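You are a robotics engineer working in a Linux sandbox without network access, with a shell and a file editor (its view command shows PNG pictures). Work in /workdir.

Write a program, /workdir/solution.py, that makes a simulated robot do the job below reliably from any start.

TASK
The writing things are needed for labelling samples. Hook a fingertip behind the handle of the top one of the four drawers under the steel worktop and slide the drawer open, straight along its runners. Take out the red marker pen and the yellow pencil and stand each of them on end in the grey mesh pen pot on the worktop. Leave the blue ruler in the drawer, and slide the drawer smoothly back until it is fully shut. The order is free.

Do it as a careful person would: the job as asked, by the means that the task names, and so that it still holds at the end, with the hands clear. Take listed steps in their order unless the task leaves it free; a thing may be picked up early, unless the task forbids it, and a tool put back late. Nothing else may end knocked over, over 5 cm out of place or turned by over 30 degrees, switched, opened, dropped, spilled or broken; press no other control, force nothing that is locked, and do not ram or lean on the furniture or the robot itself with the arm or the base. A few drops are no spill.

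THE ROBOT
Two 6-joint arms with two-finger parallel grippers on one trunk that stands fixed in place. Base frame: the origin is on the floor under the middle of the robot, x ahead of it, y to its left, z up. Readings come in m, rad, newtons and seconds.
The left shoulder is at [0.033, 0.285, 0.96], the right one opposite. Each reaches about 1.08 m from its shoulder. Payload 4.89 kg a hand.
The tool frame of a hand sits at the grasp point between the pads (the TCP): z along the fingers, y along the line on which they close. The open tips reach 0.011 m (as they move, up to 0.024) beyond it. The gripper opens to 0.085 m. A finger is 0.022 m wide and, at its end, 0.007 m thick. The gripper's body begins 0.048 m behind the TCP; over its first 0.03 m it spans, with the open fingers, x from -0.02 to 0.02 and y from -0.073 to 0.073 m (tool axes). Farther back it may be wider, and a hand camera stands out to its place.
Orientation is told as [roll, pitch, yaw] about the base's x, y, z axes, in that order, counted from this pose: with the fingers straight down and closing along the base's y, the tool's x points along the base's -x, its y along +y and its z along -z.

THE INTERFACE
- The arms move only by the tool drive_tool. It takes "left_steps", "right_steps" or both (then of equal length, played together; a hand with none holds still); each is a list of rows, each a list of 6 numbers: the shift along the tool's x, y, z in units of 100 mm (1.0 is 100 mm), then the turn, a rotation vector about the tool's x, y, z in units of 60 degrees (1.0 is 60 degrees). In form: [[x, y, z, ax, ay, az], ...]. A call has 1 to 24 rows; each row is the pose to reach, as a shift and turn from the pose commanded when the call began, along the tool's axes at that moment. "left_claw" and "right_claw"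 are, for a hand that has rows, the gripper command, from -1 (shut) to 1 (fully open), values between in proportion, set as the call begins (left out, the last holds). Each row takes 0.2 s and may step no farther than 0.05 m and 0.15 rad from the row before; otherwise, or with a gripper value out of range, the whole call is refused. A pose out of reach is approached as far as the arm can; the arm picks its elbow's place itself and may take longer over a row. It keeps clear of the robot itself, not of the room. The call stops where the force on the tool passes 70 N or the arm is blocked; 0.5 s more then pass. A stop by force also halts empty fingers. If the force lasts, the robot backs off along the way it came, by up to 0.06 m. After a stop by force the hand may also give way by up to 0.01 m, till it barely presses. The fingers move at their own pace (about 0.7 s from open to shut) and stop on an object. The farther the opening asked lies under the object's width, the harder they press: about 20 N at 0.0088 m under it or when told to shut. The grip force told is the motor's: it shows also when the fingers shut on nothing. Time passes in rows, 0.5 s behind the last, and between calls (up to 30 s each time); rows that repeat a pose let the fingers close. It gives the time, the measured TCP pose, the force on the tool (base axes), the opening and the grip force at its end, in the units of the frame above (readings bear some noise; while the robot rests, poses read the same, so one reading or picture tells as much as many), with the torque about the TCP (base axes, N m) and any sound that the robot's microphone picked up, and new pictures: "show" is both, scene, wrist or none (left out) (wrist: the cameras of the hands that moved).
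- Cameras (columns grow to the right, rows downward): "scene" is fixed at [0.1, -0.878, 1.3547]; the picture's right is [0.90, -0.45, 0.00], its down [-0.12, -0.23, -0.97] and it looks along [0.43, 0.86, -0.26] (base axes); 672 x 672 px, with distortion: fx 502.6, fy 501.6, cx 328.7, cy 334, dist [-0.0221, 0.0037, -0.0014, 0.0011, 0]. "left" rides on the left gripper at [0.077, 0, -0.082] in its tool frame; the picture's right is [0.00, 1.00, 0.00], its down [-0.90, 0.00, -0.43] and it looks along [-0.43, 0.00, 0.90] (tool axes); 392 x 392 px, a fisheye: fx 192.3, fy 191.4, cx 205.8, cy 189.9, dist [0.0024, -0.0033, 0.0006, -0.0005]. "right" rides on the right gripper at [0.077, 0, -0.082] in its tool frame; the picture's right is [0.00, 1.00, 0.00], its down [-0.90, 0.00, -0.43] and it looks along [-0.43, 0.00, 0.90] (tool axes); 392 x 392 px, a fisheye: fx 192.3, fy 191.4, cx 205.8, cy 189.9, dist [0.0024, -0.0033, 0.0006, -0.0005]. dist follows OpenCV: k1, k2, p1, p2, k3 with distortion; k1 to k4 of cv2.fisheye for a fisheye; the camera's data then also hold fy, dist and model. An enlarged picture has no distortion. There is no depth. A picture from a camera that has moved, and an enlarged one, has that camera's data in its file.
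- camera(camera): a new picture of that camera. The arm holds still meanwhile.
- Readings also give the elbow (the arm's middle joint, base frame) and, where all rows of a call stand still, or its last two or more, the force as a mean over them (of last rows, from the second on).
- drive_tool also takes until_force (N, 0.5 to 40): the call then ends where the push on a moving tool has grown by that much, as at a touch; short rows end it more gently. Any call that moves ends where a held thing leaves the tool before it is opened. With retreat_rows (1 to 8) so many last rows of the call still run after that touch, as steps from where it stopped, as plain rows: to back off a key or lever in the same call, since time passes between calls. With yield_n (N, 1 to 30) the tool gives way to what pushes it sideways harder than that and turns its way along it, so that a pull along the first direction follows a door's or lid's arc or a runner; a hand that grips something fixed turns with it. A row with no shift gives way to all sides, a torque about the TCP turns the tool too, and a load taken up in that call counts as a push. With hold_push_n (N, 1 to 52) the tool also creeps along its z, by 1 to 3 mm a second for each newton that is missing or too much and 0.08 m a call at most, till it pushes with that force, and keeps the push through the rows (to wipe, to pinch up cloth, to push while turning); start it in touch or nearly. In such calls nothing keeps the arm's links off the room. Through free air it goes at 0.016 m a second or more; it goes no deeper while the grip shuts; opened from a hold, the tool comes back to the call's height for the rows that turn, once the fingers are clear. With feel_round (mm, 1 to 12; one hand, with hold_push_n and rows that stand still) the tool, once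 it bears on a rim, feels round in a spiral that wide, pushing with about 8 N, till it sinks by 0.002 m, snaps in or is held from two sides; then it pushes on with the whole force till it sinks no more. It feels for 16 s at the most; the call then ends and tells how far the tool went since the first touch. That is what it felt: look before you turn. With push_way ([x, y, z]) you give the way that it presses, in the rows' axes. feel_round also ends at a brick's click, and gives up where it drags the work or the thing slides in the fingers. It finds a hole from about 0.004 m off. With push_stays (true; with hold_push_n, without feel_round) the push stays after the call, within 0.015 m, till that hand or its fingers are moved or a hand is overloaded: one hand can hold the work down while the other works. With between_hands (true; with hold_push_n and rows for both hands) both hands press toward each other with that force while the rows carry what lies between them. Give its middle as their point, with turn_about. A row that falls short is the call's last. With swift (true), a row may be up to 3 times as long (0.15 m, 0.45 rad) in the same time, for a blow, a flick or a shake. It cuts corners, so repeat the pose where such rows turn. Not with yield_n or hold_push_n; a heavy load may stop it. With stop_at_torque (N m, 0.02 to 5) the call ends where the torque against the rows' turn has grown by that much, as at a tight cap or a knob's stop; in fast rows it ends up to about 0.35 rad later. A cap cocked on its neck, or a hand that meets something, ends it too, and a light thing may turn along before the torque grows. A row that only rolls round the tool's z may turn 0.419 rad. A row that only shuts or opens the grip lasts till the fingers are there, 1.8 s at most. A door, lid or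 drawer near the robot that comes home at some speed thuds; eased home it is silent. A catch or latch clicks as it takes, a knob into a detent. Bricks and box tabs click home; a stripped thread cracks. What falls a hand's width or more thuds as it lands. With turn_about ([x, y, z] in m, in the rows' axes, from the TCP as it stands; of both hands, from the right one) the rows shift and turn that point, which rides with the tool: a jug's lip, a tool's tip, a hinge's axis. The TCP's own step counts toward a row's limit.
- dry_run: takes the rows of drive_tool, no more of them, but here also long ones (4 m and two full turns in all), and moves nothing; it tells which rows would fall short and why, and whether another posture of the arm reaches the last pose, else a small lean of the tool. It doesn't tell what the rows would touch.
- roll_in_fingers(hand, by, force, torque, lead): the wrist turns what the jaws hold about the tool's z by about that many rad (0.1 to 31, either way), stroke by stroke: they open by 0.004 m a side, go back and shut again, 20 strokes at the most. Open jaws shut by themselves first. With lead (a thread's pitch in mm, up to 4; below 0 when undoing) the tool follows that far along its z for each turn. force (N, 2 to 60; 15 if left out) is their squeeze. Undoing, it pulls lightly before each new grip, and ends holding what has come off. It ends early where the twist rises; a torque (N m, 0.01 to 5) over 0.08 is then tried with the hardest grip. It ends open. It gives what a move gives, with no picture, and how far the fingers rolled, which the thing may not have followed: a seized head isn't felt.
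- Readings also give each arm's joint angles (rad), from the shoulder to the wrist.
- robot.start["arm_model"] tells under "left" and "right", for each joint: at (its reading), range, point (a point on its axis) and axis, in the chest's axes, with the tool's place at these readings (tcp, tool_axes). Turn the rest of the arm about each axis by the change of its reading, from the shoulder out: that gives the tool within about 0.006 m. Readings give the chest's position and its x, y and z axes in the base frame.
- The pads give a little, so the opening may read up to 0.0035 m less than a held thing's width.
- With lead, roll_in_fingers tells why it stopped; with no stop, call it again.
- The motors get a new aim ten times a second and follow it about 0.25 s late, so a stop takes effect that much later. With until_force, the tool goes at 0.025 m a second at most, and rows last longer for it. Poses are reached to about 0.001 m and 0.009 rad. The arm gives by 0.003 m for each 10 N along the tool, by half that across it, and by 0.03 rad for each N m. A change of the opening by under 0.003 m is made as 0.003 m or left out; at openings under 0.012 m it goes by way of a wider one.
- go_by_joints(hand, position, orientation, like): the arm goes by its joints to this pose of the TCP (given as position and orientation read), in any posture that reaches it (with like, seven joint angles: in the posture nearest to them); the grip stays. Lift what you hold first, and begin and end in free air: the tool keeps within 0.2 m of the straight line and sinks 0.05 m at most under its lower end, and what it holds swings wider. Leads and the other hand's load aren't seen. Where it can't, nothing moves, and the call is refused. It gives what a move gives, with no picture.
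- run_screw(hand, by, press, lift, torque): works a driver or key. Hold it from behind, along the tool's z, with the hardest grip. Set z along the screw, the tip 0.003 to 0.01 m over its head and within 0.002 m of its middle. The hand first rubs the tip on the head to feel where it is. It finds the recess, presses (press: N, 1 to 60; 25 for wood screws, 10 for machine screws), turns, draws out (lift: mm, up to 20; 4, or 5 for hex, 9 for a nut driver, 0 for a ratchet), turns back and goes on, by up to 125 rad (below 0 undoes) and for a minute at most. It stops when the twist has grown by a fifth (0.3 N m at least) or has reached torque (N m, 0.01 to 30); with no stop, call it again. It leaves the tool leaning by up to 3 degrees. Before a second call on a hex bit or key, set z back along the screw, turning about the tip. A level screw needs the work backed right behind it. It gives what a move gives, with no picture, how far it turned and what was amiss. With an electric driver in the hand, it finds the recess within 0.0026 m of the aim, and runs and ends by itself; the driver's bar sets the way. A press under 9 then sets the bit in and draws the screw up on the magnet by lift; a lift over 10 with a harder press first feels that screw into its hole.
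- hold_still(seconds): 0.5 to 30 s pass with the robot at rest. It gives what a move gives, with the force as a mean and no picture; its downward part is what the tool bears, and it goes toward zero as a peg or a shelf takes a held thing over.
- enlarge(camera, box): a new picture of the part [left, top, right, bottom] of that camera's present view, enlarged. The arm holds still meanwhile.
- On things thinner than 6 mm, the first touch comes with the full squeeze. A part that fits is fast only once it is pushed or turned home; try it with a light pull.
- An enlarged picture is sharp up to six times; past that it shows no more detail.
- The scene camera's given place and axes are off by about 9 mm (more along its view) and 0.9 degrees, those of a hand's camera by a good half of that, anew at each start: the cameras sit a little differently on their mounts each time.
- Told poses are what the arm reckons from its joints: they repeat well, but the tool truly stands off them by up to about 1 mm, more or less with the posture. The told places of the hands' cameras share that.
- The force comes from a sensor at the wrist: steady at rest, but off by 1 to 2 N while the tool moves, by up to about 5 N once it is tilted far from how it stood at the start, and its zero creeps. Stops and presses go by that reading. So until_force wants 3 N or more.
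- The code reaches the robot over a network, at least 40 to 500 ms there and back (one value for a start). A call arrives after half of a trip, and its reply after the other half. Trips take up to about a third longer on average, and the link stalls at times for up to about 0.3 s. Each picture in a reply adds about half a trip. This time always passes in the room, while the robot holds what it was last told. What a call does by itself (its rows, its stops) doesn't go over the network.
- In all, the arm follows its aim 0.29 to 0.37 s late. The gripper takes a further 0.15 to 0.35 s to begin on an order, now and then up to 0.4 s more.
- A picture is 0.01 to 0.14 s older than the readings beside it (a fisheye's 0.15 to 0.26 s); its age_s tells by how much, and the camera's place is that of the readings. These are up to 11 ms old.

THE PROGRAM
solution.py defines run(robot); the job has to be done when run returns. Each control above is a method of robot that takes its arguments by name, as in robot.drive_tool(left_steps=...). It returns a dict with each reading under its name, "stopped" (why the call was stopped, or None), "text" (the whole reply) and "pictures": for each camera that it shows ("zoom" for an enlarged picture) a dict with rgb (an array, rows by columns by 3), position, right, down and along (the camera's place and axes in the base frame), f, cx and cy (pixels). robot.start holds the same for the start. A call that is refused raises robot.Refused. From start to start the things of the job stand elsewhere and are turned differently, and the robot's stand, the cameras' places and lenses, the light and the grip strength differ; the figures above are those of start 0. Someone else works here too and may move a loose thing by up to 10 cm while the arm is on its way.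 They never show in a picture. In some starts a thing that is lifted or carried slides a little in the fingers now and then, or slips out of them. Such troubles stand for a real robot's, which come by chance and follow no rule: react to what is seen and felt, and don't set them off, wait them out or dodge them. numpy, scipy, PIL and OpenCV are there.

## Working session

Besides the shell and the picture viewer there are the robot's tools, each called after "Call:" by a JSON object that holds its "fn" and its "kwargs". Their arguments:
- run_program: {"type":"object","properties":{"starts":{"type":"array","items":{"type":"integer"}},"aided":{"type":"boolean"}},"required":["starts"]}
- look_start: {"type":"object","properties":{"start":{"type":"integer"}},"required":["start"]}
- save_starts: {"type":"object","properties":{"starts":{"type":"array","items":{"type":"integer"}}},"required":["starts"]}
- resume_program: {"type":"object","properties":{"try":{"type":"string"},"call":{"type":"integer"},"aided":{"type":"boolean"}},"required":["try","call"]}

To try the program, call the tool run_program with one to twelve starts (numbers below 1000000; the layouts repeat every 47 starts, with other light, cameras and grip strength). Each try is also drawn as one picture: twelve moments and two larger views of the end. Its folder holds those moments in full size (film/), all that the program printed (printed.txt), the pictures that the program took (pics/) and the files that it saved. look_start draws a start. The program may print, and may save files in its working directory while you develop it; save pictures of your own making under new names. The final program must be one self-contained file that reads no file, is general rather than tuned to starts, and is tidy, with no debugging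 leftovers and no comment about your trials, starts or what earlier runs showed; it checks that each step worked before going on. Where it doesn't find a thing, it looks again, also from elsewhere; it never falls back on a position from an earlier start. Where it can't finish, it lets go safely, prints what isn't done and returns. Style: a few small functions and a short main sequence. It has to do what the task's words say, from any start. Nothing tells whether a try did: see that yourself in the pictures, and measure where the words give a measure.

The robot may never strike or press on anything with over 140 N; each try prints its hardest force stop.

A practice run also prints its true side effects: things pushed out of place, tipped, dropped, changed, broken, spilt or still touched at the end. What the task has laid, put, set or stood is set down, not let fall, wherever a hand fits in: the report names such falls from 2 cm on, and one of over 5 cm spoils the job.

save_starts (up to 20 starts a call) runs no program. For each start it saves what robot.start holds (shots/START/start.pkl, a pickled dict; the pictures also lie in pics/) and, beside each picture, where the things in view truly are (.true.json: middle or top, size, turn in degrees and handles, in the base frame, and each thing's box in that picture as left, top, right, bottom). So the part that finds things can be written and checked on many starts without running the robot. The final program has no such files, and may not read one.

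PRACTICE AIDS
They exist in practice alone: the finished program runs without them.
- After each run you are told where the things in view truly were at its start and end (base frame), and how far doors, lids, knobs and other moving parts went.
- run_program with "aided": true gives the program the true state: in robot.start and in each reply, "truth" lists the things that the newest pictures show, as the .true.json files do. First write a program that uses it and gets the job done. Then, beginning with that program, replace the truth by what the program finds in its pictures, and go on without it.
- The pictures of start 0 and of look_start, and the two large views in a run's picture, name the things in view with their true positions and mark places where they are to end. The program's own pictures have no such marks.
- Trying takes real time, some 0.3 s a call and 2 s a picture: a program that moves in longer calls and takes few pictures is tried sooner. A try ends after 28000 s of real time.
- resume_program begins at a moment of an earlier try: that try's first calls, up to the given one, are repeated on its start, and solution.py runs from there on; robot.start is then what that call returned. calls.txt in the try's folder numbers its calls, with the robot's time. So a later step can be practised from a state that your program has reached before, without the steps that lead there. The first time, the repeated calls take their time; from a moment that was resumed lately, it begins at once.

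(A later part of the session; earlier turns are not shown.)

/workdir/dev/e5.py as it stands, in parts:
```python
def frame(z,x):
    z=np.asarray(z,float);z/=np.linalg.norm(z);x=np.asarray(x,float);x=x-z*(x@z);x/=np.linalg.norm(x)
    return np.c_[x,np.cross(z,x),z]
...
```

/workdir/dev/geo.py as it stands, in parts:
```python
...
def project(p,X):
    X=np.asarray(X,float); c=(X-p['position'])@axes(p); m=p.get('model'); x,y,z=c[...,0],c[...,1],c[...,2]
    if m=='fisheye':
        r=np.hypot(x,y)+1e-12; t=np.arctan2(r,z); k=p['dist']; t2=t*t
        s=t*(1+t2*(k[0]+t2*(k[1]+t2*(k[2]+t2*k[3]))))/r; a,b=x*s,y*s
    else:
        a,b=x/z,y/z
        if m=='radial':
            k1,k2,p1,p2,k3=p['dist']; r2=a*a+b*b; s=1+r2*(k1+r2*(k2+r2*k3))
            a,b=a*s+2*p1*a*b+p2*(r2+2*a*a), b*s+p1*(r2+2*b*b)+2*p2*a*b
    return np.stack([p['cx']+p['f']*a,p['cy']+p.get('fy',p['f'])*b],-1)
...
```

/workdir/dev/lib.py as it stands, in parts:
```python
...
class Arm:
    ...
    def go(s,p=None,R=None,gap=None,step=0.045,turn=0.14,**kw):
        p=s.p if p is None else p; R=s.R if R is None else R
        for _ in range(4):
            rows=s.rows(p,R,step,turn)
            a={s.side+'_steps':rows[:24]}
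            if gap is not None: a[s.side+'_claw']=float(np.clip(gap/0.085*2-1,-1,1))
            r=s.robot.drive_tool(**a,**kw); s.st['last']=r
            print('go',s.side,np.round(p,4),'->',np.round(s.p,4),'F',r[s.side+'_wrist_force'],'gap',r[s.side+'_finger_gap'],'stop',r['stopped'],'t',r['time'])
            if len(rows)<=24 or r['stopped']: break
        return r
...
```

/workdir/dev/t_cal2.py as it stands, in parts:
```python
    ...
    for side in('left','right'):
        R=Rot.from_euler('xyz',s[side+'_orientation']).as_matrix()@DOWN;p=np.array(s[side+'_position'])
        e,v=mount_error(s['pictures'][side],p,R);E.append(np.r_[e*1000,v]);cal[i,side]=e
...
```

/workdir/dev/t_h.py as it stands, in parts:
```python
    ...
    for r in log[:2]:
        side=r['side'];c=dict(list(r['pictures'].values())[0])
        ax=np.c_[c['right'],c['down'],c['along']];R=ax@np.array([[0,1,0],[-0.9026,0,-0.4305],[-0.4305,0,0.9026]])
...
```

View /tmp/m.png

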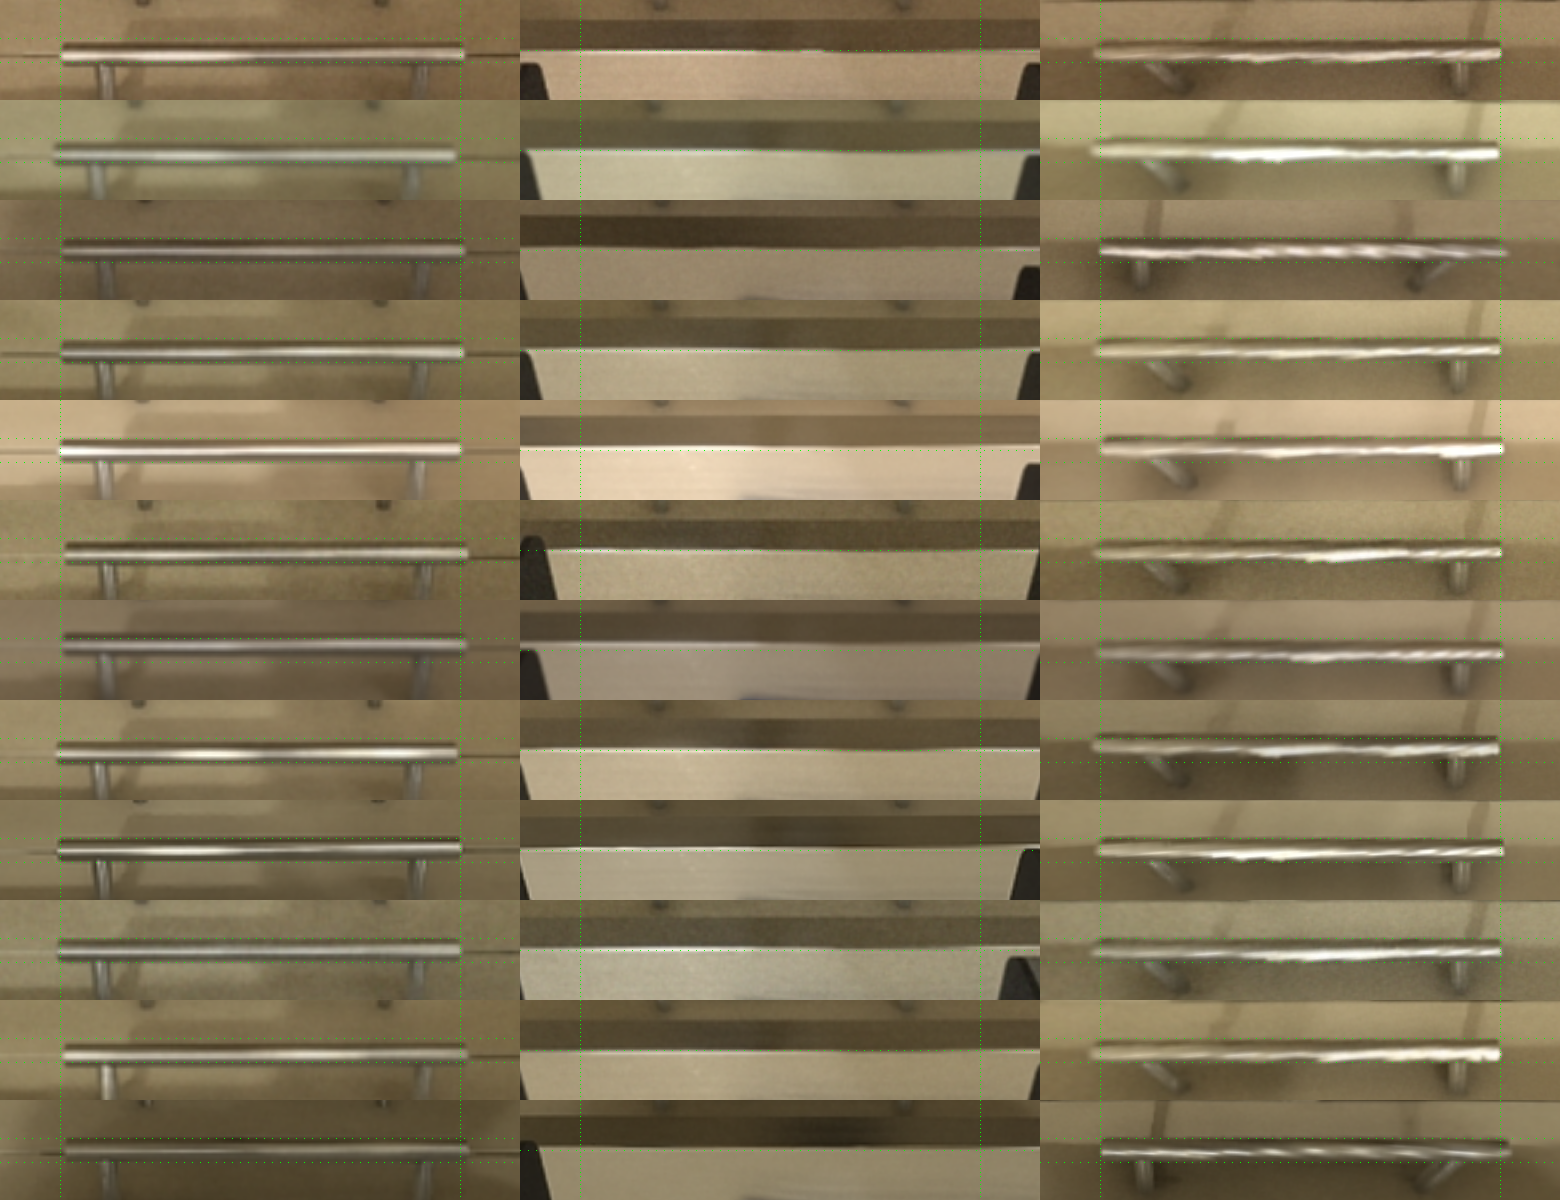

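```bash
cd /workdir; cat > dev/p1_base.py <<'EOF'
"""Open the top drawer, stand the marker and the pencil in the pen pot, and shut the drawer.

Poses are 4 x 4 matrices in the base frame, paths are stacks of them. Places on the furniture are
given in the cabinet's frame: inward from the shut handle's middle, to the left, and up from the floor.
"""
import itertools
from collections import namedtuple

import cv2
import numpy as np
from scipy import ndimage
from scipy.spatial.transform import Rotation

UP = np.array([0.0, 0.0, 1.0])

# Sizes of the furniture and the things (m).
WORKTOP_Z, FLOOR_Z, BAR_Z = 0.910, 0.767, 0.805
BAR_RADIUS, BAR_PITCH, TRAVEL = 0.006, 0.1455, 0.465
WALL, FRONT, BACK = 0.231, 0.072, 0.545
POT_RADIUS, POT_HEIGHT, POT_FLOOR = 0.040, 0.098, 0.003
Pen = namedtuple("Pen", "name length radius grip jaws")
MARKER = Pen("red marker", length=0.135, radius=0.009, grip=0.018, jaws=0.036)
PENCIL = Pen("yellow pencil", length=0.172, radius=0.004, grip=0.036, jaws=0.024)

# Sizes of the robot (m).
OPEN, BEAM_X = 0.085, 0.160
UPPER_ARM, FOREARM, SIDESTEP, WRIST, HAND = 0.425, 0.392, 0.134, 0.100, 0.242
CAMERA = np.array([0.077, 0.0, -0.082])


class Trouble(Exception):
    """A step that could not be done."""


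# ---------------------------------------------------------------- geometry

def unit(vector):
    return vector / np.linalg.norm(vector, axis=-1, keepdims=True)


def grid(*ranges):
    return np.stack(np.meshgrid(*ranges, indexing="ij"), -1)


def turn(axis, degrees):
    return Rotation.from_rotvec(np.radians(degrees) * np.asarray(axis, float)).as_matrix()


def make_pose(position, z, x):
    """The pose whose fingers point along z, with the camera's side of the hand toward x."""
    z = unit(np.asarray(z, float))
    y = unit(np.cross(z, x))
    pose = np.eye(4)
    pose[:3] = np.c_[np.cross(y, z), y, z, position]
    return pose


def shifted(pose, by):
    pose = pose.copy()
    pose[:3, 3] += by
    return pose


def backed(pose, distance):
    return shifted(pose, -distance * pose[:3, 2])


def carried(pose, points):
    """Points of the tool's frame in the base frame."""
    return points @ np.swapaxes(pose[..., :3, :3], -1, -2) + pose[..., None, :3, 3]


def path_through(poses, step=0.035, swing=0.12):
    """Straight pieces through the poses, cut into short steps."""
    path = [poses[0]]
    for start, end in zip(poses, poses[1:]):
        shift = end[:3, 3] - start[:3, 3]
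        spin = Rotation.from_matrix(end[:3, :3] @ start[:3, :3].T).as_rotvec()
        count = int(np.ceil(max(np.linalg.norm(shift) / step, np.linalg.norm(spin) / swing, 1)))
        for part in np.arange(1, count + 1) / count:
            path.append(shifted(start, part * shift))
            path[-1][:3, :3] = Rotation.from_rotvec(part * spin).as_matrix() @ start[:3, :3]
    return np.array(path)


def fingertip(gap):
    """How far the fingertips reach beyond the TCP at this opening."""
    return np.sqrt(0.0575 ** 2 - (gap / 2 - 0.0055) ** 2) - 0.033


def hand_balls(gap):
    """The hand as balls (x, y, z, radius) in the tool's frame; the first four are the fingertips."""
    half, tip = gap / 2, fingertip(gap)
    finger = [(0.007, half + 0.0035, tip - 0.004, 0.004), (0.006, half + 0.009, tip - 0.030, 0.006),
              (0.008, half + 0.025, tip - 0.051, 0.008), (0.010, half / 2 + 0.041, -0.048, 0.009),
              (0.010, 0.055 + 0.08 * gap, -0.066 - 0.15 * gap, 0.011)]
    balls = [(i * x, j * y, z, r) for x, y, z, r in finger for i in (-1, 1) for j in (-1, 1)]
    balls += [(0, 0, -z, 0.041) for z in (0.10, 0.135, 0.17, 0.205)]
    balls += [(0, 0, -HAND, 0.05), (0.083, 0, -0.096, 0.024), (-0.048, 0, -0.115, 0.022)]
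    return np.array(balls)


def box_distance(points, boxes):
    """Distance from each point to the nearest box (low corner, high corner); below zero inside."""
    out = np.maximum(boxes[:, 0] - points[..., None, :], points[..., None, :] - boxes[:, 1])
    return (np.linalg.norm(np.maximum(out, 0), axis=-1) + np.minimum(out.max(-1), 0)).min(-1)


# ---------------------------------------------------------------- the room

class Room:
    """Where the cabinet and the pot stand, and how far the drawer is out."""

    def __init__(self, handle, yaw):
        self.origin, self.axes = np.r_[handle, 0.0], turn(UP, np.degrees(yaw))
        self.inward, self.left = self.axes[:, 0], self.axes[:, 1]
        self.opening, self.pot = 0.0, None

    def to_base(self, points):
        return self.origin + np.asarray(points, float) @ self.axes.T

    def to_cabinet(self, points):
        return (points - self.origin) @ self.axes

    def obstacles(self, drawer=True, pot=True):
        out = self.opening
        boxes = [[(-0.001, -3, 0.88), (0.7, 0.32, WORKTOP_Z)],      # worktop
                 [(0.039, -3, 0), (0.7, -0.25, 0.9)], [(0.039, 0.25, 0), (0.7, 0.32, 0.9)],
                 [(-0.006, -3, 0), (0.7, 0.32, 0.72)],              # doors and lower drawers
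                 [(-0.27, 0.33, 0), (0.7, 3, 0.93)], [(0, 0.40, 0), (0.7, 3, 1.05)],  # next table
                 [(0.47, -3, 0), (0.7, 3, 1.12)], [(0.58, -3, 0), (0.7, 3, 3)],       # flask, wall
                 [(0.35, -0.74, 0), (0.7, -0.58, 1.30)], [(0.1, -3, 0), (0.7, -0.95, 1.5)]]  # tap, oven
        if drawer:
            boxes += [[(0.039 - out, -0.29, 0.72), (0.057 - out, 0.29, 0.876)],
                      [(0.057 - out, -0.25, 0.72), (FRONT - out, 0.25, 0.846)],
                      [(0.057 - out, WALL, 0.72), (0.7, 0.25, 0.846)],
                      [(0.057 - out, -0.25, 0.72), (0.7, -WALL, 0.846)],
                      [(0.057 - out, -0.25, 0.72), (0.7, 0.25, FLOOR_Z)],
                      [(-0.006 - out, -0.1, 0.79), (0.04 - out, 0.1, 0.811)]]
        if pot and self.pot is not None:
            middle = self.to_cabinet(self.pot)
            boxes += [[middle - (0.04, 0.04, 0), middle + (0.04, 0.04, POT_HEIGHT)]]
        return np.array(boxes, float)


# ---------------------------------------------------------------- the arms

class Arm:
    """One arm: its model, for planning, and its moves and pictures."""

    def __init__(self, robot, side):
        self.robot, self.side, self.reply = robot, side, robot.start
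        self.sign = 1 if side == "left" else -1
        self.shoulder = np.array([0.06, 0.42 * self.sign, 0.96])
        self.rest = make_pose([0.44, 0.61 * self.sign, 1.33], -UP, [-1, -self.sign, 0])
        self.pose, self.gap = self.measured(), OPEN
        self.mount = mount_error(robot.start["pictures"][side], self.pose)

    def reading(self, name):
        return np.array(self.reply[f"{self.side}_{name}"])

    def measured(self):
        axes = Rotation.from_euler("xyz", self.reading("orientation")).as_matrix()
        return make_pose(self.reading("position"), -axes[:, 2], -axes[:, 0])

    def wrist(self, position, z):
        """The wrist's centre, the normal of the arm's plane and the wrist's middle axis."""
        centre = position - HAND * z
        x, y = (centre - self.shoulder)[:, :2].T
        heading = np.arctan2(y, x) + self.sign * np.arcsin(np.minimum(SIDESTEP / np.hypot(x, y), 1))
        normal = np.c_[-np.sin(heading), np.cos(heading), 0 * x]
        return centre, normal, unit(np.cross(z, normal))

    def roll(self, path):
        """Angle of the last joint."""
        axis = self.wrist(path[:, :3, 3], path[:, :3, 2])[2]
        return np.arctan2((axis * path[:, :3, 1]).sum(1), -(axis * path[:, :3, 0]).sum(1))

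    def assess(self, room, path, gap, load=None, **leave_out):
        """The least room (m) round the arm and its load along a path, and the least slack of its joints (rad)."""
        centre, normal, axis = self.wrist(path[:, :3, 3], path[:, :3, 2])
        knee = centre - WRIST * axis
        end = knee + self.sign * SIDESTEP * normal
        span = np.linalg.norm(end - self.shoulder, axis=1, keepdims=True)
        bend = np.arccos(np.clip((span ** 2 - UPPER_ARM ** 2 - FOREARM ** 2) / (2 * UPPER_ARM * FOREARM), -1, 1))
        lift = np.arctan2(FOREARM * np.sin(bend), UPPER_ARM + FOREARM * np.cos(bend))
        line = (end - self.shoulder) / span
        elbow = self.shoulder + UPPER_ARM * (np.cos(lift) * line + np.sin(lift) * np.cross(line, normal))
        roll = np.unwrap(self.roll(path))
        twist = np.arccos(np.abs((path[:, :3, 2] * normal).sum(1)))
        slack = min(bend.min() - 0.2, 2.72 - bend.max(), 2.98 - np.abs(roll).max(), twist.min() - 0.35)

        balls = hand_balls(gap) if load is None else np.vstack([load, hand_balls(gap)])
        points = carried(path, balls[:, :3])
        points[:, :4 if load is None else 4 + len(load), 2] += 0.012  # these may touch what lies under them
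        links = np.stack([knee, (knee + end) / 2] + [end + k * (elbow - end) for k in (0, 0.25, 0.5, 1)], 1)
        points, radii = np.hstack([points, links]), np.r_[balls[:, 3], [0.052] * links.shape[1]]
        own = np.array([[(-0.12, -0.55, 0), (BEAM_X, 0.55, 0.80)],               # beam, the other arm at rest
                        [(-0.2, -0.8, 0), (0.21, -0.24, 1.5)], [(0, -0.9, 1.3), (0.55, -0.5, 1.8)]])
        distance = np.minimum(box_distance(room.to_cabinet(points), room.obstacles(**leave_out)),
                              box_distance(points * (1, self.sign, 1), own))
        return (distance - radii).min(), slack

    def sweep(self, start, end):
        """A straight path on which the last joint turns evenly, and so keeps within its range."""
        ends = np.array([start, end])
        rolls = self.roll(ends)
        part = np.linspace(0, 1, len(path_through(ends)) + int(abs(rolls[1] - rolls[0]) / 0.5))[:, None]
        position, z = (start[:3, k] + part * (end[:3, k] - start[:3, k]) for k in (3, 2))
        axis, roll = self.wrist(position, unit(z))[2], rolls[0] + part * (rolls[1] - rolls[0])
        x = np.cross(unit(z), axis) * np.sin(roll) - axis * np.cos(roll)
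        return np.array([make_pose(*each) for each in zip(position, z, x)])

    def route(self, room, start, goal, load=None):
        """A clear path between two poses in free air, direct or by way of higher poses; else None."""
        for first, last in sorted(itertools.product((0, 0.06, 0.12, 0.2), repeat=2), key=sum):
            path = path_through([start, *self.sweep(shifted(start, first * UP), shifted(goal, last * UP)), goal])
            least = min(0.025, self.assess(room, np.array([start, goal]), self.gap, load)[0] - 0.002)
            clearance, slack = self.assess(room, path, self.gap, load)
            if clearance >= max(least, 0) and slack > -0.05:
                return path
        return None

    def move(self, poses, gap=None, step=0.035, **options):
        """Drive through the poses; False if the move ended early."""
        path = path_through([self.pose, *poses], step)[1:]
        if gap is not None:
            self.gap, options[f"{self.side}_claw"] = gap, float(2 * gap / OPEN - 1)
        for part in np.array_split(path, int(np.ceil(len(path) / 24))):
            steps = np.linalg.inv(self.pose) @ part
            rows = np.c_[steps[:, :3, 3] * 10, Rotation.from_matrix(steps[:, :3, :3]).as_rotvec(degrees=True) / 60]
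            self.reply = self.robot.drive_tool(**{f"{self.side}_steps": rows.tolist()}, **options)
            self.pose = part[-1]
            if self.reply["stopped"] or np.linalg.norm(self.measured()[:3, 3] - self.pose[:3, 3]) > 0.008 \
                    or any("out of reach" in key for key in self.reply):
                self.pose = self.measured()
                return False
        return True

    def travel(self, room, goal, load=None, gap=None):
        if gap is not None:
            self.gap = max(gap, self.gap)
        path = self.route(room, self.pose, goal, load)
        return path is not None and self.move(path[1:], gap, step=0.045)

    def jaws(self, gap):
        self.move([self.pose] * 5, gap)

    def holds(self):
        return self.gap == 0 and self.reading("finger_gap") > 0.0025

    def picture(self, box=None):
        """A picture from this hand's camera, with the camera's place corrected."""
        if box is None:
            picture = self.robot.camera(camera=self.side)["pictures"][self.side]
        else:
            picture = self.robot.enlarge(camera=self.side, box=box)["pictures"]["zoom"]
        return self.corrected(picture)

    def corrected(self, picture):
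        return dict(picture, position=picture["position"] + self.pose[:3, :3] @ self.mount)


def take_turn(arms, arm, room):
    """Send the other arm to its rest, out of this one's way."""
    for other in arms:
        if other is not arm and not np.allclose(other.pose, other.rest, atol=0.02):
            if not other.travel(room, other.rest):
                raise Trouble(f"the {other.side} arm could not get out of the way")


def view_pose(target, heading, slope, distance):
    """The pose from which the hand's camera sees the target, clear of the fingers."""
    sideways = np.cross(UP, heading)
    sight = turn(sideways, slope) @ heading
    z = turn(sideways, 8) @ sight
    pose = make_pose(target - distance * sight, z, np.cross(sideways, z))
    return shifted(pose, -pose[:3, :3] @ CAMERA)


def look_at(arms, room, target, slopes, distance, swivel=0):
    """Bring a free hand's camera before the target, and return that arm."""
    heading = turn(UP, swivel) @ room.inward
    busy_first = sorted(arms, key=lambda arm: np.allclose(arm.pose, arm.rest, atol=0.02))
    for slope, arm in itertools.product(slopes, busy_first):
        pose = view_pose(target, heading, slope, distance)
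        clearance, slack = arm.assess(room, pose[None], OPEN)
        if clearance > 0.02 and slack > 0.15 and arm.route(room, arm.pose, pose) is not None:
            take_turn(arms, arm, room)
            if arm.travel(room, pose, gap=OPEN):
                return arm
    return None


EOF
cat > dev/p3_steps.py <<'EOF'
# ---------------------------------------------------------------- the drawer

def hook_pose(room, arm, out, tilt, gap, off=0.0065, depth=0.016):
    """One fingertip lies behind the bar: `off` from its axis and `depth` past it, the drawer being `out`."""
    z = turn(room.left, -tilt) @ -UP
    behind = np.cross(z, room.left)
    position = room.to_base([-out, 0, BAR_Z]) + behind * (off - gap / 2) + z * (depth - fingertip(gap))
    return make_pose(position, z, room.left * arm.sign)


def pull_plan(room, arm, out, gap):
    """Poses that hook the bar, pull the drawer out and leave it. Under the worktop the hand has to lean."""
    def at(place, **how):
        return hook_pose(room, arm, place, np.interp(place, [0.05, 0.2], [45, 20]), gap, **how)
    start = room.opening
    places = start + (out - start) * (1 - np.cos(np.linspace(0.12, np.pi, 24))) / 2
    return ([at(start, off=0.012, depth=-0.07), at(start, off=0.012, depth=-0.015), at(start, off=0.012), at(start)],
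            [at(place) for place in places], [at(out, off=0.011), at(out, off=0.011, depth=-0.11)])


def pull_drawer(arms, room, gap):
    """Pull the drawer as far out as the robot's own beam and joints allow with this opening of the fingers."""
    for out in np.arange(TRAVEL, room.opening + 0.015, -0.01):
        plans = {arm: pull_plan(room, arm, out, gap) for arm in arms}
        marks = {arm: arm.assess(room, np.array(sum(plans[arm], [])), gap, drawer=False) for arm in arms}
        able = [arm for arm in arms if marks[arm][0] > 0.003 and marks[arm][1] > 0.05]
        if able and room.to_base([-out, 0, 0])[0] > BEAM_X + gap + 0.025:
            break
    else:
        return False
    arm = max(able, key=lambda arm: marks[arm][1])
    hook, pull, leave = plans[arm]
    take_turn(arms, arm, room)
    if not (arm.travel(room, hook[0], gap=gap) and arm.move(hook[1:2])):
        return False
    if not arm.move(hook[2:3], step=0.005, until_force=6):
        arm.move(hook[1::-1])
        return False
    arm.move(hook[3:])
    arm.move(pull, step=0.045)
    out += (pull[-1] - arm.measured())[:3, 3] @ room.inward
    hooked = arm.reading("wrist_force") @ room.inward
    arm.move(pull_plan(room, arm, out, gap)[2])
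    room.opening = out
    return True


def push_pose(room, out, depth=0.014):
    """The side of the shut fingers lies against the bar, the drawer being `out`."""
    z = turn(room.left, -np.interp(out, [0.05, 0.2], [32, 18])) @ -UP
    position = room.to_base([-out, 0, BAR_Z]) - np.cross(z, room.left) * (BAR_RADIUS + 0.011)
    return make_pose(position + z * (depth - fingertip(0)), z, -room.inward)


def shut_drawer(arms, room):
    """Push the drawer in, easing off toward the end, till it stands against its stop."""
    start = room.opening + 0.012
    places = 0.02 + (start - 0.02) * (1 + np.cos(np.linspace(0.12, np.pi - 0.25, 24))) / 2
    push = [push_pose(room, place) for place in places]
    above = push_pose(room, start, depth=-0.10)
    arm = max(arms, key=lambda arm: arm.assess(room, np.array([above] + push), 0, drawer=False)[1])
    take_turn(arms, arm, room)
    if not (arm.travel(room, above, gap=0) and arm.move([push_pose(room, start)], step=0.02)):
        return False
    arm.move(push, step=0.045)
    arm.move([push_pose(room, -0.012)], step=0.002, until_force=10)
    room.opening = max(0.0, (push_pose(room, 0) - arm.measured())[:3, 3] @ room.inward)
    at_stop = arm.reply["stopped"] and room.opening < 0.008
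    arm.move([push_pose(room, room.opening + 0.03), push_pose(room, room.opening + 0.05, depth=-0.12)])
    return bool(at_stop)


# ---------------------------------------------------------------- the pens

def pen_balls(pen, ends):
    """The pen as balls (x, y, z, radius) between its two ends."""
    along = unit(ends[1] - ends[0]) * pen.radius
    return np.c_[np.linspace(ends[0] + along, ends[1] - along, 7), [pen.radius] * 7]


def in_tool(pose, points):
    return carried(np.linalg.inv(pose), points)


def grasp_pose(pen, ends, pitch, roll):
    """The grip near the pen's first end, with the tips just off the ground, and how far they pass its axis."""
    along = unit(ends[1] - ends[0])
    pose = make_pose(ends[0] + pen.grip * along, -UP, along)
    pose[:3, :3] = pose[:3, :3] @ turn([1, 0, 0], roll) @ turn([0, 1, 0], pitch)
    drop = np.abs(pose[2, :3]) @ [0.011, pen.jaws / 2 + 0.007, fingertip(pen.jaws)]
    back = (drop + 0.001 - pen.radius) / -pose[2, 2]
    return backed(pose, back), fingertip(pen.jaws) + 0.011 * np.tan(np.radians(abs(pitch))) - back


def lift_path(room, grasp, ends):
    """Up and, out of the drawer, first away from its walls and from under the worktop."""
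    place = room.to_cabinet(np.vstack([ends, grasp[:3, 3]]))
    away = np.zeros(3)
    if place[0, 2] < WORKTOP_Z:
        away[0] = min(0, -0.03 - place[:, 0].max()) + max(0, FRONT + 0.02 - room.opening - place[:, 0].min())
        away[1] = min(0, WALL - 0.03 - place[:, 1].max()) + max(0, 0.03 - WALL - place[:, 1].min())
    raised = shifted(grasp, 0.028 * UP + room.axes @ away)
    return [grasp, shifted(grasp, 0.028 * UP), raised, shifted(raised, max(0.95 - place[0, 2], 0.04) * UP)]


def stand_pose(pen, held, foot, heading, lean):
    """The pose that stands the held pen with its lower end at `foot`, leaning toward the heading."""
    sideways = np.cross(UP, heading)
    down, along = turn(sideways, lean) @ -UP, unit(held[1] - held[0])
    pose = make_pose(foot, np.cross(down, sideways), down)
    pose[:3, :3] = pose[:3, :3] @ turn([0, 1, 0], np.degrees(np.arctan2(along[2], along[0])))
    return shifted(pose, -pose[:3, :3] @ held[1])


def stand_path(pen, held, pot, heading, lean, aside=0.0):
    """Poses short of the pot, over it, down in it, and drawn back from it."""
    slant = np.tan(np.radians(lean))
    foot = pot + (POT_FLOOR + 0.004 + pen.radius * abs(slant)) * UP - heading * POT_HEIGHT / 2 * slant
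    down = stand_pose(pen, held, foot + aside * np.cross(UP, heading), heading, lean)
    over = shifted(down, (POT_HEIGHT + 0.012) * UP)
    return [shifted(over, 0.01 * UP - 0.04 * heading), over, down, backed(down, 0.08)]


def plan_stand(arm, room, pen, held):
    """The best (cost, heading, lean) with which this arm can stand the held pen in the pot, or None."""
    outward = unit((room.pot - arm.shoulder) * (1, 1, 0))
    liked = 12 if pen is MARKER else 5
    options = []
    for swivel, lean in itertools.product((0, -20, 20), (-6, 0, 5, 12, 18)):
        heading = turn(UP, swivel) @ outward
        path = np.array(stand_path(pen, held, room.pot, heading, lean))
        clearance, slack = arm.assess(room, path, pen.jaws, pot=False)
        if clearance > 0.008 and slack > 0:
            slope = np.degrees(np.arcsin(-path[0, 2, 2]))
            cost = abs(lean - liked) / 10 + abs(swivel) / 60 + max(0, 20 - slope) / 15
            options.append((cost + max(0, 0.03 - clearance) * 60 + max(0, 0.4 - slack) * 5, heading, lean))
    return min(options, key=lambda option: option[0], default=None)


def plan_grasp(arms, room, pen, ends, to_pot=True):
    """The best (arm, first end, pitch, roll) to take the pen, if asked so that it can then go into the pot."""
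    options = []
    for arm, pitch in itertools.product(arms, (-10, 0, 8, 15, 25, 35)):
        held = in_tool(grasp_pose(pen, ends, pitch, 0)[0], ends)
        stand = plan_stand(arm, room, pen, held) if to_pot else (0,)
        if stand is None or (pen is PENCIL and pitch > 25):
            continue
        for first, roll in itertools.product((0, 1), (0, -4, 4, -8, 8, -14, 14)):
            turned = ends[[first, 1 - first]]
            grasp, bite = grasp_pose(pen, turned, pitch, roll)
            if bite < 0.2 * pen.radius:
                continue
            down = arm.assess(room, path_through([backed(grasp, 0.10), grasp], 0.015), pen.jaws)
            up = arm.assess(room, path_through(lift_path(room, grasp, turned), 0.02), 2 * pen.radius)
            clearance, slack = np.minimum(down, up)
            if clearance > 0.003 and slack > 0:
                cost = (abs(pitch) / 10 + abs(roll) / 3) * PENCIL.radius / pen.radius
                cost += max(0, 0.012 - clearance) * 300 + max(0, 0.4 - slack) * 5
                options.append((cost + stand[0], (arm, first, pitch, roll)))
    return min(options, key=lambda option: option[0], default=(0, None))[1]


EOF
cat > dev/t_plan.py <<'EOF'
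import sys,time,pickle,json;sys.path.insert(0,'dev')
import geo
exec(open('dev/p1_base.py').read()); exec(open('dev/p3_steps.py').read())
def mount_error(*a): return np.zeros(3)
class Rb: pass
def setup(i):
    s,th=geo.start(i);rb=Rb();rb.start=s;d=th['top sink unit drawer']
    room=Room(d['handles'][0][:2],np.arctan2(-d['axis'][1],-d['axis'][0]));room.pot=np.r_[th['pen pot']['centre'][:2],WORKTOP_Z]
    return room,[Arm(rb,'left'),Arm(rb,'right')]
if __name__=='__main__':
  rng=np.random.default_rng(0)
  for i in range(47):
    room,arms=setup(i);line=f'{i} '
    for arm in arms:
        j=geo.start(i)[0][arm.side+'_joint angles'];assert abs(abs(arm.roll(arm.pose[None])[0])-abs(j[6]))<0.02
        assert np.allclose(arm.sweep(arm.pose,arm.rest)[[0,-1]],[arm.pose,arm.rest],atol=1e-6)
        if arm.route(room,arm.pose,arm.rest) is None: line+='NOREST%s '%(np.round(arm.assess(room,arm.pose[None],OPEN),3),)
    for gap in (OPEN,0.035):
      for out in np.arange(TRAVEL, room.opening + 0.015, -0.01):
        plans = {arm: pull_plan(room, arm, out, gap) for arm in arms}
        marks = {arm: arm.assess(room, np.array(sum(plans[arm], [])), gap, drawer=False) for arm in arms}
        able = [arm for arm in arms if marks[arm][0] > 0.003 and marks[arm][1] > 0.05]
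        if able and room.to_base([-out, 0, 0])[0] > BEAM_X + gap + 0.025:
            arm=max(able, key=lambda arm: marks[arm][1]);line+='%.3f %s %s '%(out,arm.side[0],np.round(marks[arm],3));room.opening=out;break
    t=time.time()
    for pen in (MARKER,PENCIL):
        n=0;res=[]
        while n<6:
            c=np.array([rng.uniform(0.14,0.22) if pen is MARKER else rng.uniform(0.16,0.42),rng.uniform(-0.205,0.205),FLOOR_Z+pen.radius]);a=rng.uniform(0,6.28);d=np.array([np.cos(a),np.sin(a),0])*pen.length/2
            e=np.array([c-d,c+d])
            if np.abs(e[:,1]).max()>WALL-pen.radius or e[:,0].min()<FRONT+0.005 or e[:,0].max()>0.46: continue
            n+=1;g=plan_grasp(arms,room,pen,room.to_base(e-[room.opening,0,0]))
            res.append('%s%d/%d'%(g[0].side[0],g[2],g[3]) if g else 'NONE(%.2f,%.2f,%d,%s)'%(c[0],c[1],np.degrees(a)%180,'G' if plan_grasp(arms,room,pen,room.to_base(e-[room.opening,0,0]),False) else '-'))
        line+=' | '+' '.join(res)
    print(line,flush=True)
  print((time.time()-t)/12)
EOF
timeout 570 python3 dev/t_plan.py
```

```text
Traceback (most recent call last):
  File "/workdir/dev/t_plan.py", line 16, in <module>
    assert np.allclose(arm.sweep(arm.pose,arm.rest)[[0,-1]],[arm.pose,arm.rest],atol=1e-6)
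           ~~~~~~~~~~~^^^^^^^^^^^^^^^^^^^^^^^^^^^^^^^^^^^^^^^^^^^^^^^^^^^^^^^^^^^^^^^^^^^^
AssertionError
```

```bash
cd /workdir; sed -i 's/x = np.cross(unit(z), axis) \* np.sin(roll)/x = np.cross(axis, unit(z)) * np.sin(roll)/' dev/p1_base.py; timeout 570 python3 dev/t_plan.py
```

```text
0 0.445 r [0.006 0.712] 0.465 r [0.006 0.844]  | r8/0 r8/0 r0/0 r8/0 r0/-4 r8/0 | r0/0 r0/0 r0/0 r0/0 r-10/-4 r0/0
1 0.465 r [0.012 0.71 ]  | l8/0 l8/0 l8/0 r-10/0 r0/0 l8/0 | l0/0 l0/0 l0/0 NONE(0.27,0.19,179,-) l0/0 NONE(0.41,-0.02,92,-)
2 0.465 r [0.012 0.191]  | r8/0 r8/0 r8/14 r15/-14 r8/0 r8/0 | r0/0 r0/0 r0/0 r0/0 r0/0 r0/0
3 0.465 r [0.012 0.656]  | r8/0 r0/0 r8/0 r-10/0 r8/0 r8/0 | r15/0 r0/4 r0/0 r0/0 r0/0 r0/0
4 0.465 l [0.012 0.127]  | l8/0 l8/0 l0/0 l8/0 l8/0 l0/0 | l0/0 l8/0 l15/0 l0/0 l0/0 l0/0
5 0.445 r [0.006 0.712] 0.465 r [0.006 0.844]  | l8/0 r8/0 l8/0 l8/0 l8/0 l8/0 | l0/0 l0/0 r0/0 l0/0 r8/0 l0/0
6 0.465 l [0.012 0.221]  | l8/0 l0/0 l8/0 l8/0 l8/0 l8/0 | l0/0 l8/0 NONE(0.41,0.00,91,-) l0/0 l0/0 l0/0
7 0.445 r [0.008 0.547] 0.465 r [0.037 0.553]  | r8/0 r8/0 r8/0 r8/0 r8/0 r8/0 | r0/0 r-10/0 r0/0 r8/0 r8/0 r0/0
8 0.445 l [0.008 0.469] 0.465 l [0.037 0.476]  | r8/0 r8/0 r0/4 r8/0 r8/0 r8/0 | r0/0 r0/0 r0/-4 r0/0 r8/4 r0/0
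9 0.465 r [0.012 0.379]  | r8/0 r-10/0 r0/0 l0/0 r8/0 r8/0 | l0/0 r0/0 r0/0 l8/0 r0/0 NONE(0.42,0.14,100,-)
10 0.395 r [0.008 0.689] 0.455 r [0.012 0.676]  | l8/0 l8/0 l8/0 l8/0 l8/0 l8/0 | l0/0 l0/0 l0/0 l0/0 l0/0 l0/0
11 0.295 l [0.008 0.608] 0.355 l [0.012 0.595]  | r8/0 r8/0 r8/0 r8/0 r8/0 r8/0 | r0/0 r0/0 r8/0 r0/0 r8/0 r25/4
12 0.465 r [0.012 0.433]  | r8/0 r8/0 r0/-4 r8/0 r8/0 r8/0 | r8/0 r8/0 r8/0 r8/0 r8/0 r8/0
13 0.395 r [0.008 0.409] 0.455 r [0.012 0.394]  | l8/0 l8/0 l8/0 l8/0 l8/0 l8/0 | l0/0 l0/0 l0/0 l15/0 l0/0 l0/0
14 0.445 r [0.006 0.712] 0.465 r [0.006 0.844]  | l8/0 l8/0 l8/0 r8/0 l8/0 l8/0 | l0/0 l0/0 r0/0 l0/0 l0/0 l0/0
15 0.445 l [0.012 0.051] 0.465 l [0.182 0.063]  | l8/0 l8/0 l8/0 l8/0 l8/0 l0/8 | l0/0 l0/0 l0/0 l0/0 l0/0 l0/0
16 0.465 l [0.012 0.058]  | NONE(0.21,0.16,27,G) r8/0 r0/4 r8/0 NONE(0.17,0.19,165,G) r15/0 | NONE(0.17,0.07,79,G) NONE(0.31,0.12,119,G) NONE(0.22,0.09,171,G) r8/0 r25/-4 NONE(0.36,-0.03,173,G)
17 0.465 r [0.012 0.656]  | r0/0 r8/0 r8/0 r0/0 r8/0 r-10/0 | r0/0 r0/0 r15/0 r8/0 r0/0 r8/0
18 0.395 r [0.008 0.689] 0.455 r [0.012 0.676]  | r8/0 r8/0 l8/0 l8/0 l8/0 r8/0 | l0/0 l0/0 l0/0 l0/0 l0/0 l0/0
19 0.395 r [0.008 0.689] 0.455 r [0.012 0.676]  | l8/0 r8/0 r8/0 l8/0 l8/0 l8/0 | l0/0 l0/0 l0/0 l0/0 l0/0 l0/0
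20 0.445 r [0.006 0.712] 0.465 r [0.006 0.844]  | l8/0 l8/0 l8/0 l8/0 l8/0 r8/0 | r0/0 l0/0 r0/0 r0/0 l8/0 r0/0
21 0.395 r [0.008 0.689] 0.455 r [0.012 0.676]  | r8/0 r8/0 r8/0 r8/0 r8/0 r8/0 | r0/0 r0/0 r0/0 r0/0 r0/0 r0/0
22 0.445 r [0.008 0.547] 0.465 r [0.037 0.553]  | l8/0 l8/0 l8/0 r-10/-14 l8/0 l8/0 | l0/0 NONE(0.17,0.19,8,-) l0/0 l0/0 l0/0 l15/-4
23 0.465 r [0.012 0.439]  | l8/0 l8/0 l8/0 l8/0 l8/0 l8/0 | l0/0 l0/0 l0/0 l0/0 l0/0 l0/0
24 0.465 r [0.012 0.656]  | r8/0 r0/0 r8/0 r8/0 r0/0 r8/0 | r0/0 l0/0 r8/0 r0/0 l0/0 r0/0
25 0.465 r [0.012 0.592]  | r8/0 r8/0 r8/0 r8/0 r8/0 r0/0 | NONE(0.41,-0.08,92,-) r0/0 r0/0 r0/0 r-10/0 r0/0
26 0.465 r [0.012 0.755]  | r8/0 r8/0 r8/0 r8/0 r0/0 r8/0 | r0/0 r0/0 r0/0 r0/0 l8/0 r0/0
27 0.465 r [0.012 0.433]  | r8/0 r8/0 r8/0 r8/0 r8/0 r8/0 | r0/0 r0/0 l8/0 r0/0 r0/0 r0/0
28 0.465 r [0.012 0.71 ]  | r8/0 r8/0 r8/0 r8/0 r8/0 r8/0 | r0/0 r0/0 r0/0 r0/0 r0/0 r0/0
29 0.445 l [0.008 0.469] 0.465 l [0.037 0.476]  | r0/-14 r8/0 r8/0 r8/0 r8/0 r8/0 | r0/0 r0/0 r0/0 r0/0 r0/0 r0/0
30 0.445 r [0.008 0.547] 0.465 r [0.037 0.553]  | l8/0 l8/0 l8/0 l8/0 l8/0 l8/0 | l0/0 l0/0 r0/0 NONE(0.22,-0.20,11,-) l0/0 l0/0
31 0.465 r [0.012 0.71 ]  | r8/0 r0/-14 r8/0 r8/0 r8/0 r8/0 | r0/0 r0/0 r0/0 NONE(0.23,0.20,13,-) r0/0 r0/0
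32 0.445 r [0.008 0.547] 0.465 r [0.037 0.553]  | l8/0 l8/0 l8/0 l8/0 l8/0 r8/0 | l0/0 l0/0 l0/0 l0/0 l0/0 l0/0
33 0.395 r [0.008 0.409] 0.455 r [0.012 0.394]  | r8/0 l8/0 l8/0 l8/0 l0/-14 r8/0 | r0/0 r0/0 r0/0 r0/0 l0/0 r0/0
34 0.445 r [0.008 0.547] 0.465 r [0.037 0.553]  | r8/0 r8/0 r8/0 NONE(0.17,0.16,52,G) r8/0 r8/14 | r0/0 r0/0 r0/0 r0/0 r0/0 r0/0
35 0.465 r [0.012 0.489]  | r8/0 NONE(0.21,-0.20,173,-) r8/0 r8/0 r8/0 r35/0 | r0/0 r0/0 r0/0 NONE(0.41,0.03,120,-) r-10/0 NONE(0.38,0.11,118,-)
36 0.465 r [0.012 0.755]  | l8/0 l8/0 l8/0 l8/0 l8/0 l8/0 | l0/0 NONE(0.19,-0.19,9,-) l0/0 r0/0 l0/0 l0/0
37 0.395 r [0.008 0.409] 0.455 r [0.012 0.394]  | r0/0 l8/0 l8/0 l8/0 l8/0 l8/0 | r0/0 r0/0 r0/0 r0/0 l15/4 l0/0
38 0.465 r [0.012 0.433]  | l8/0 l8/0 l8/0 l8/0 l8/0 l8/0 | l0/0 l0/0 l0/0 l0/0 l0/0 l0/0
39 0.465 r [0.012 0.328]  | r8/0 r8/0 r8/0 r8/0 r8/0 r8/0 | r0/0 r0/0 r0/0 r0/0 r0/0 r0/0
40 0.395 r [0.008 0.689] 0.455 r [0.012 0.676]  | l8/0 l8/0 l8/0 r8/0 l8/0 l8/0 | r0/0 r0/0 r0/0 r0/0 r0/0 r0/0
41 0.395 r [0.008 0.409] 0.455 r [0.012 0.394]  | r8/0 r8/0 r8/0 r8/0 r8/0 r8/0 | r0/0 r0/0 r0/0 r0/0 r0/0 r0/-4
42 0.445 r [0.006 0.712] 0.465 r [0.006 0.844]  | l8/0 l8/0 l8/0 l8/0 l8/0 l8/0 | l0/0 l0/0 l0/0 l0/0 l0/0 l8/0
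43 0.445 r [0.006 0.712] 0.465 r [0.006 0.844]  | l8/0 r8/0 l8/0 r8/0 l8/0 r0/0 | l0/0 r0/0 r0/0 l0/0 r0/0 r0/0
44 0.395 r [0.008 0.689] 0.455 r [0.012 0.676]  | r8/0 r8/0 l8/0 r0/0 l8/0 l8/0 | l0/0 r15/0 l0/0 r0/4 l0/0 l0/0
45 0.465 l [0.012 0.286]  | r8/0 r8/8 NONE(0.17,-0.14,79,G) NONE(0.21,0.13,48,G) r35/0 r35/0 | NONE(0.22,0.10,4,G) r15/-4 r8/0 r8/0 r25/0 r15/0
46 0.445 r [0.008 0.547] 0.465 r [0.037 0.553]  | l8/-8 r0/-14 r8/0 l8/0 l8/0 l8/0 | r-10/4 l0/0 r0/0 NONE(0.16,0.19,4,-) l0/0 l0/0
0.38401814301808673
```

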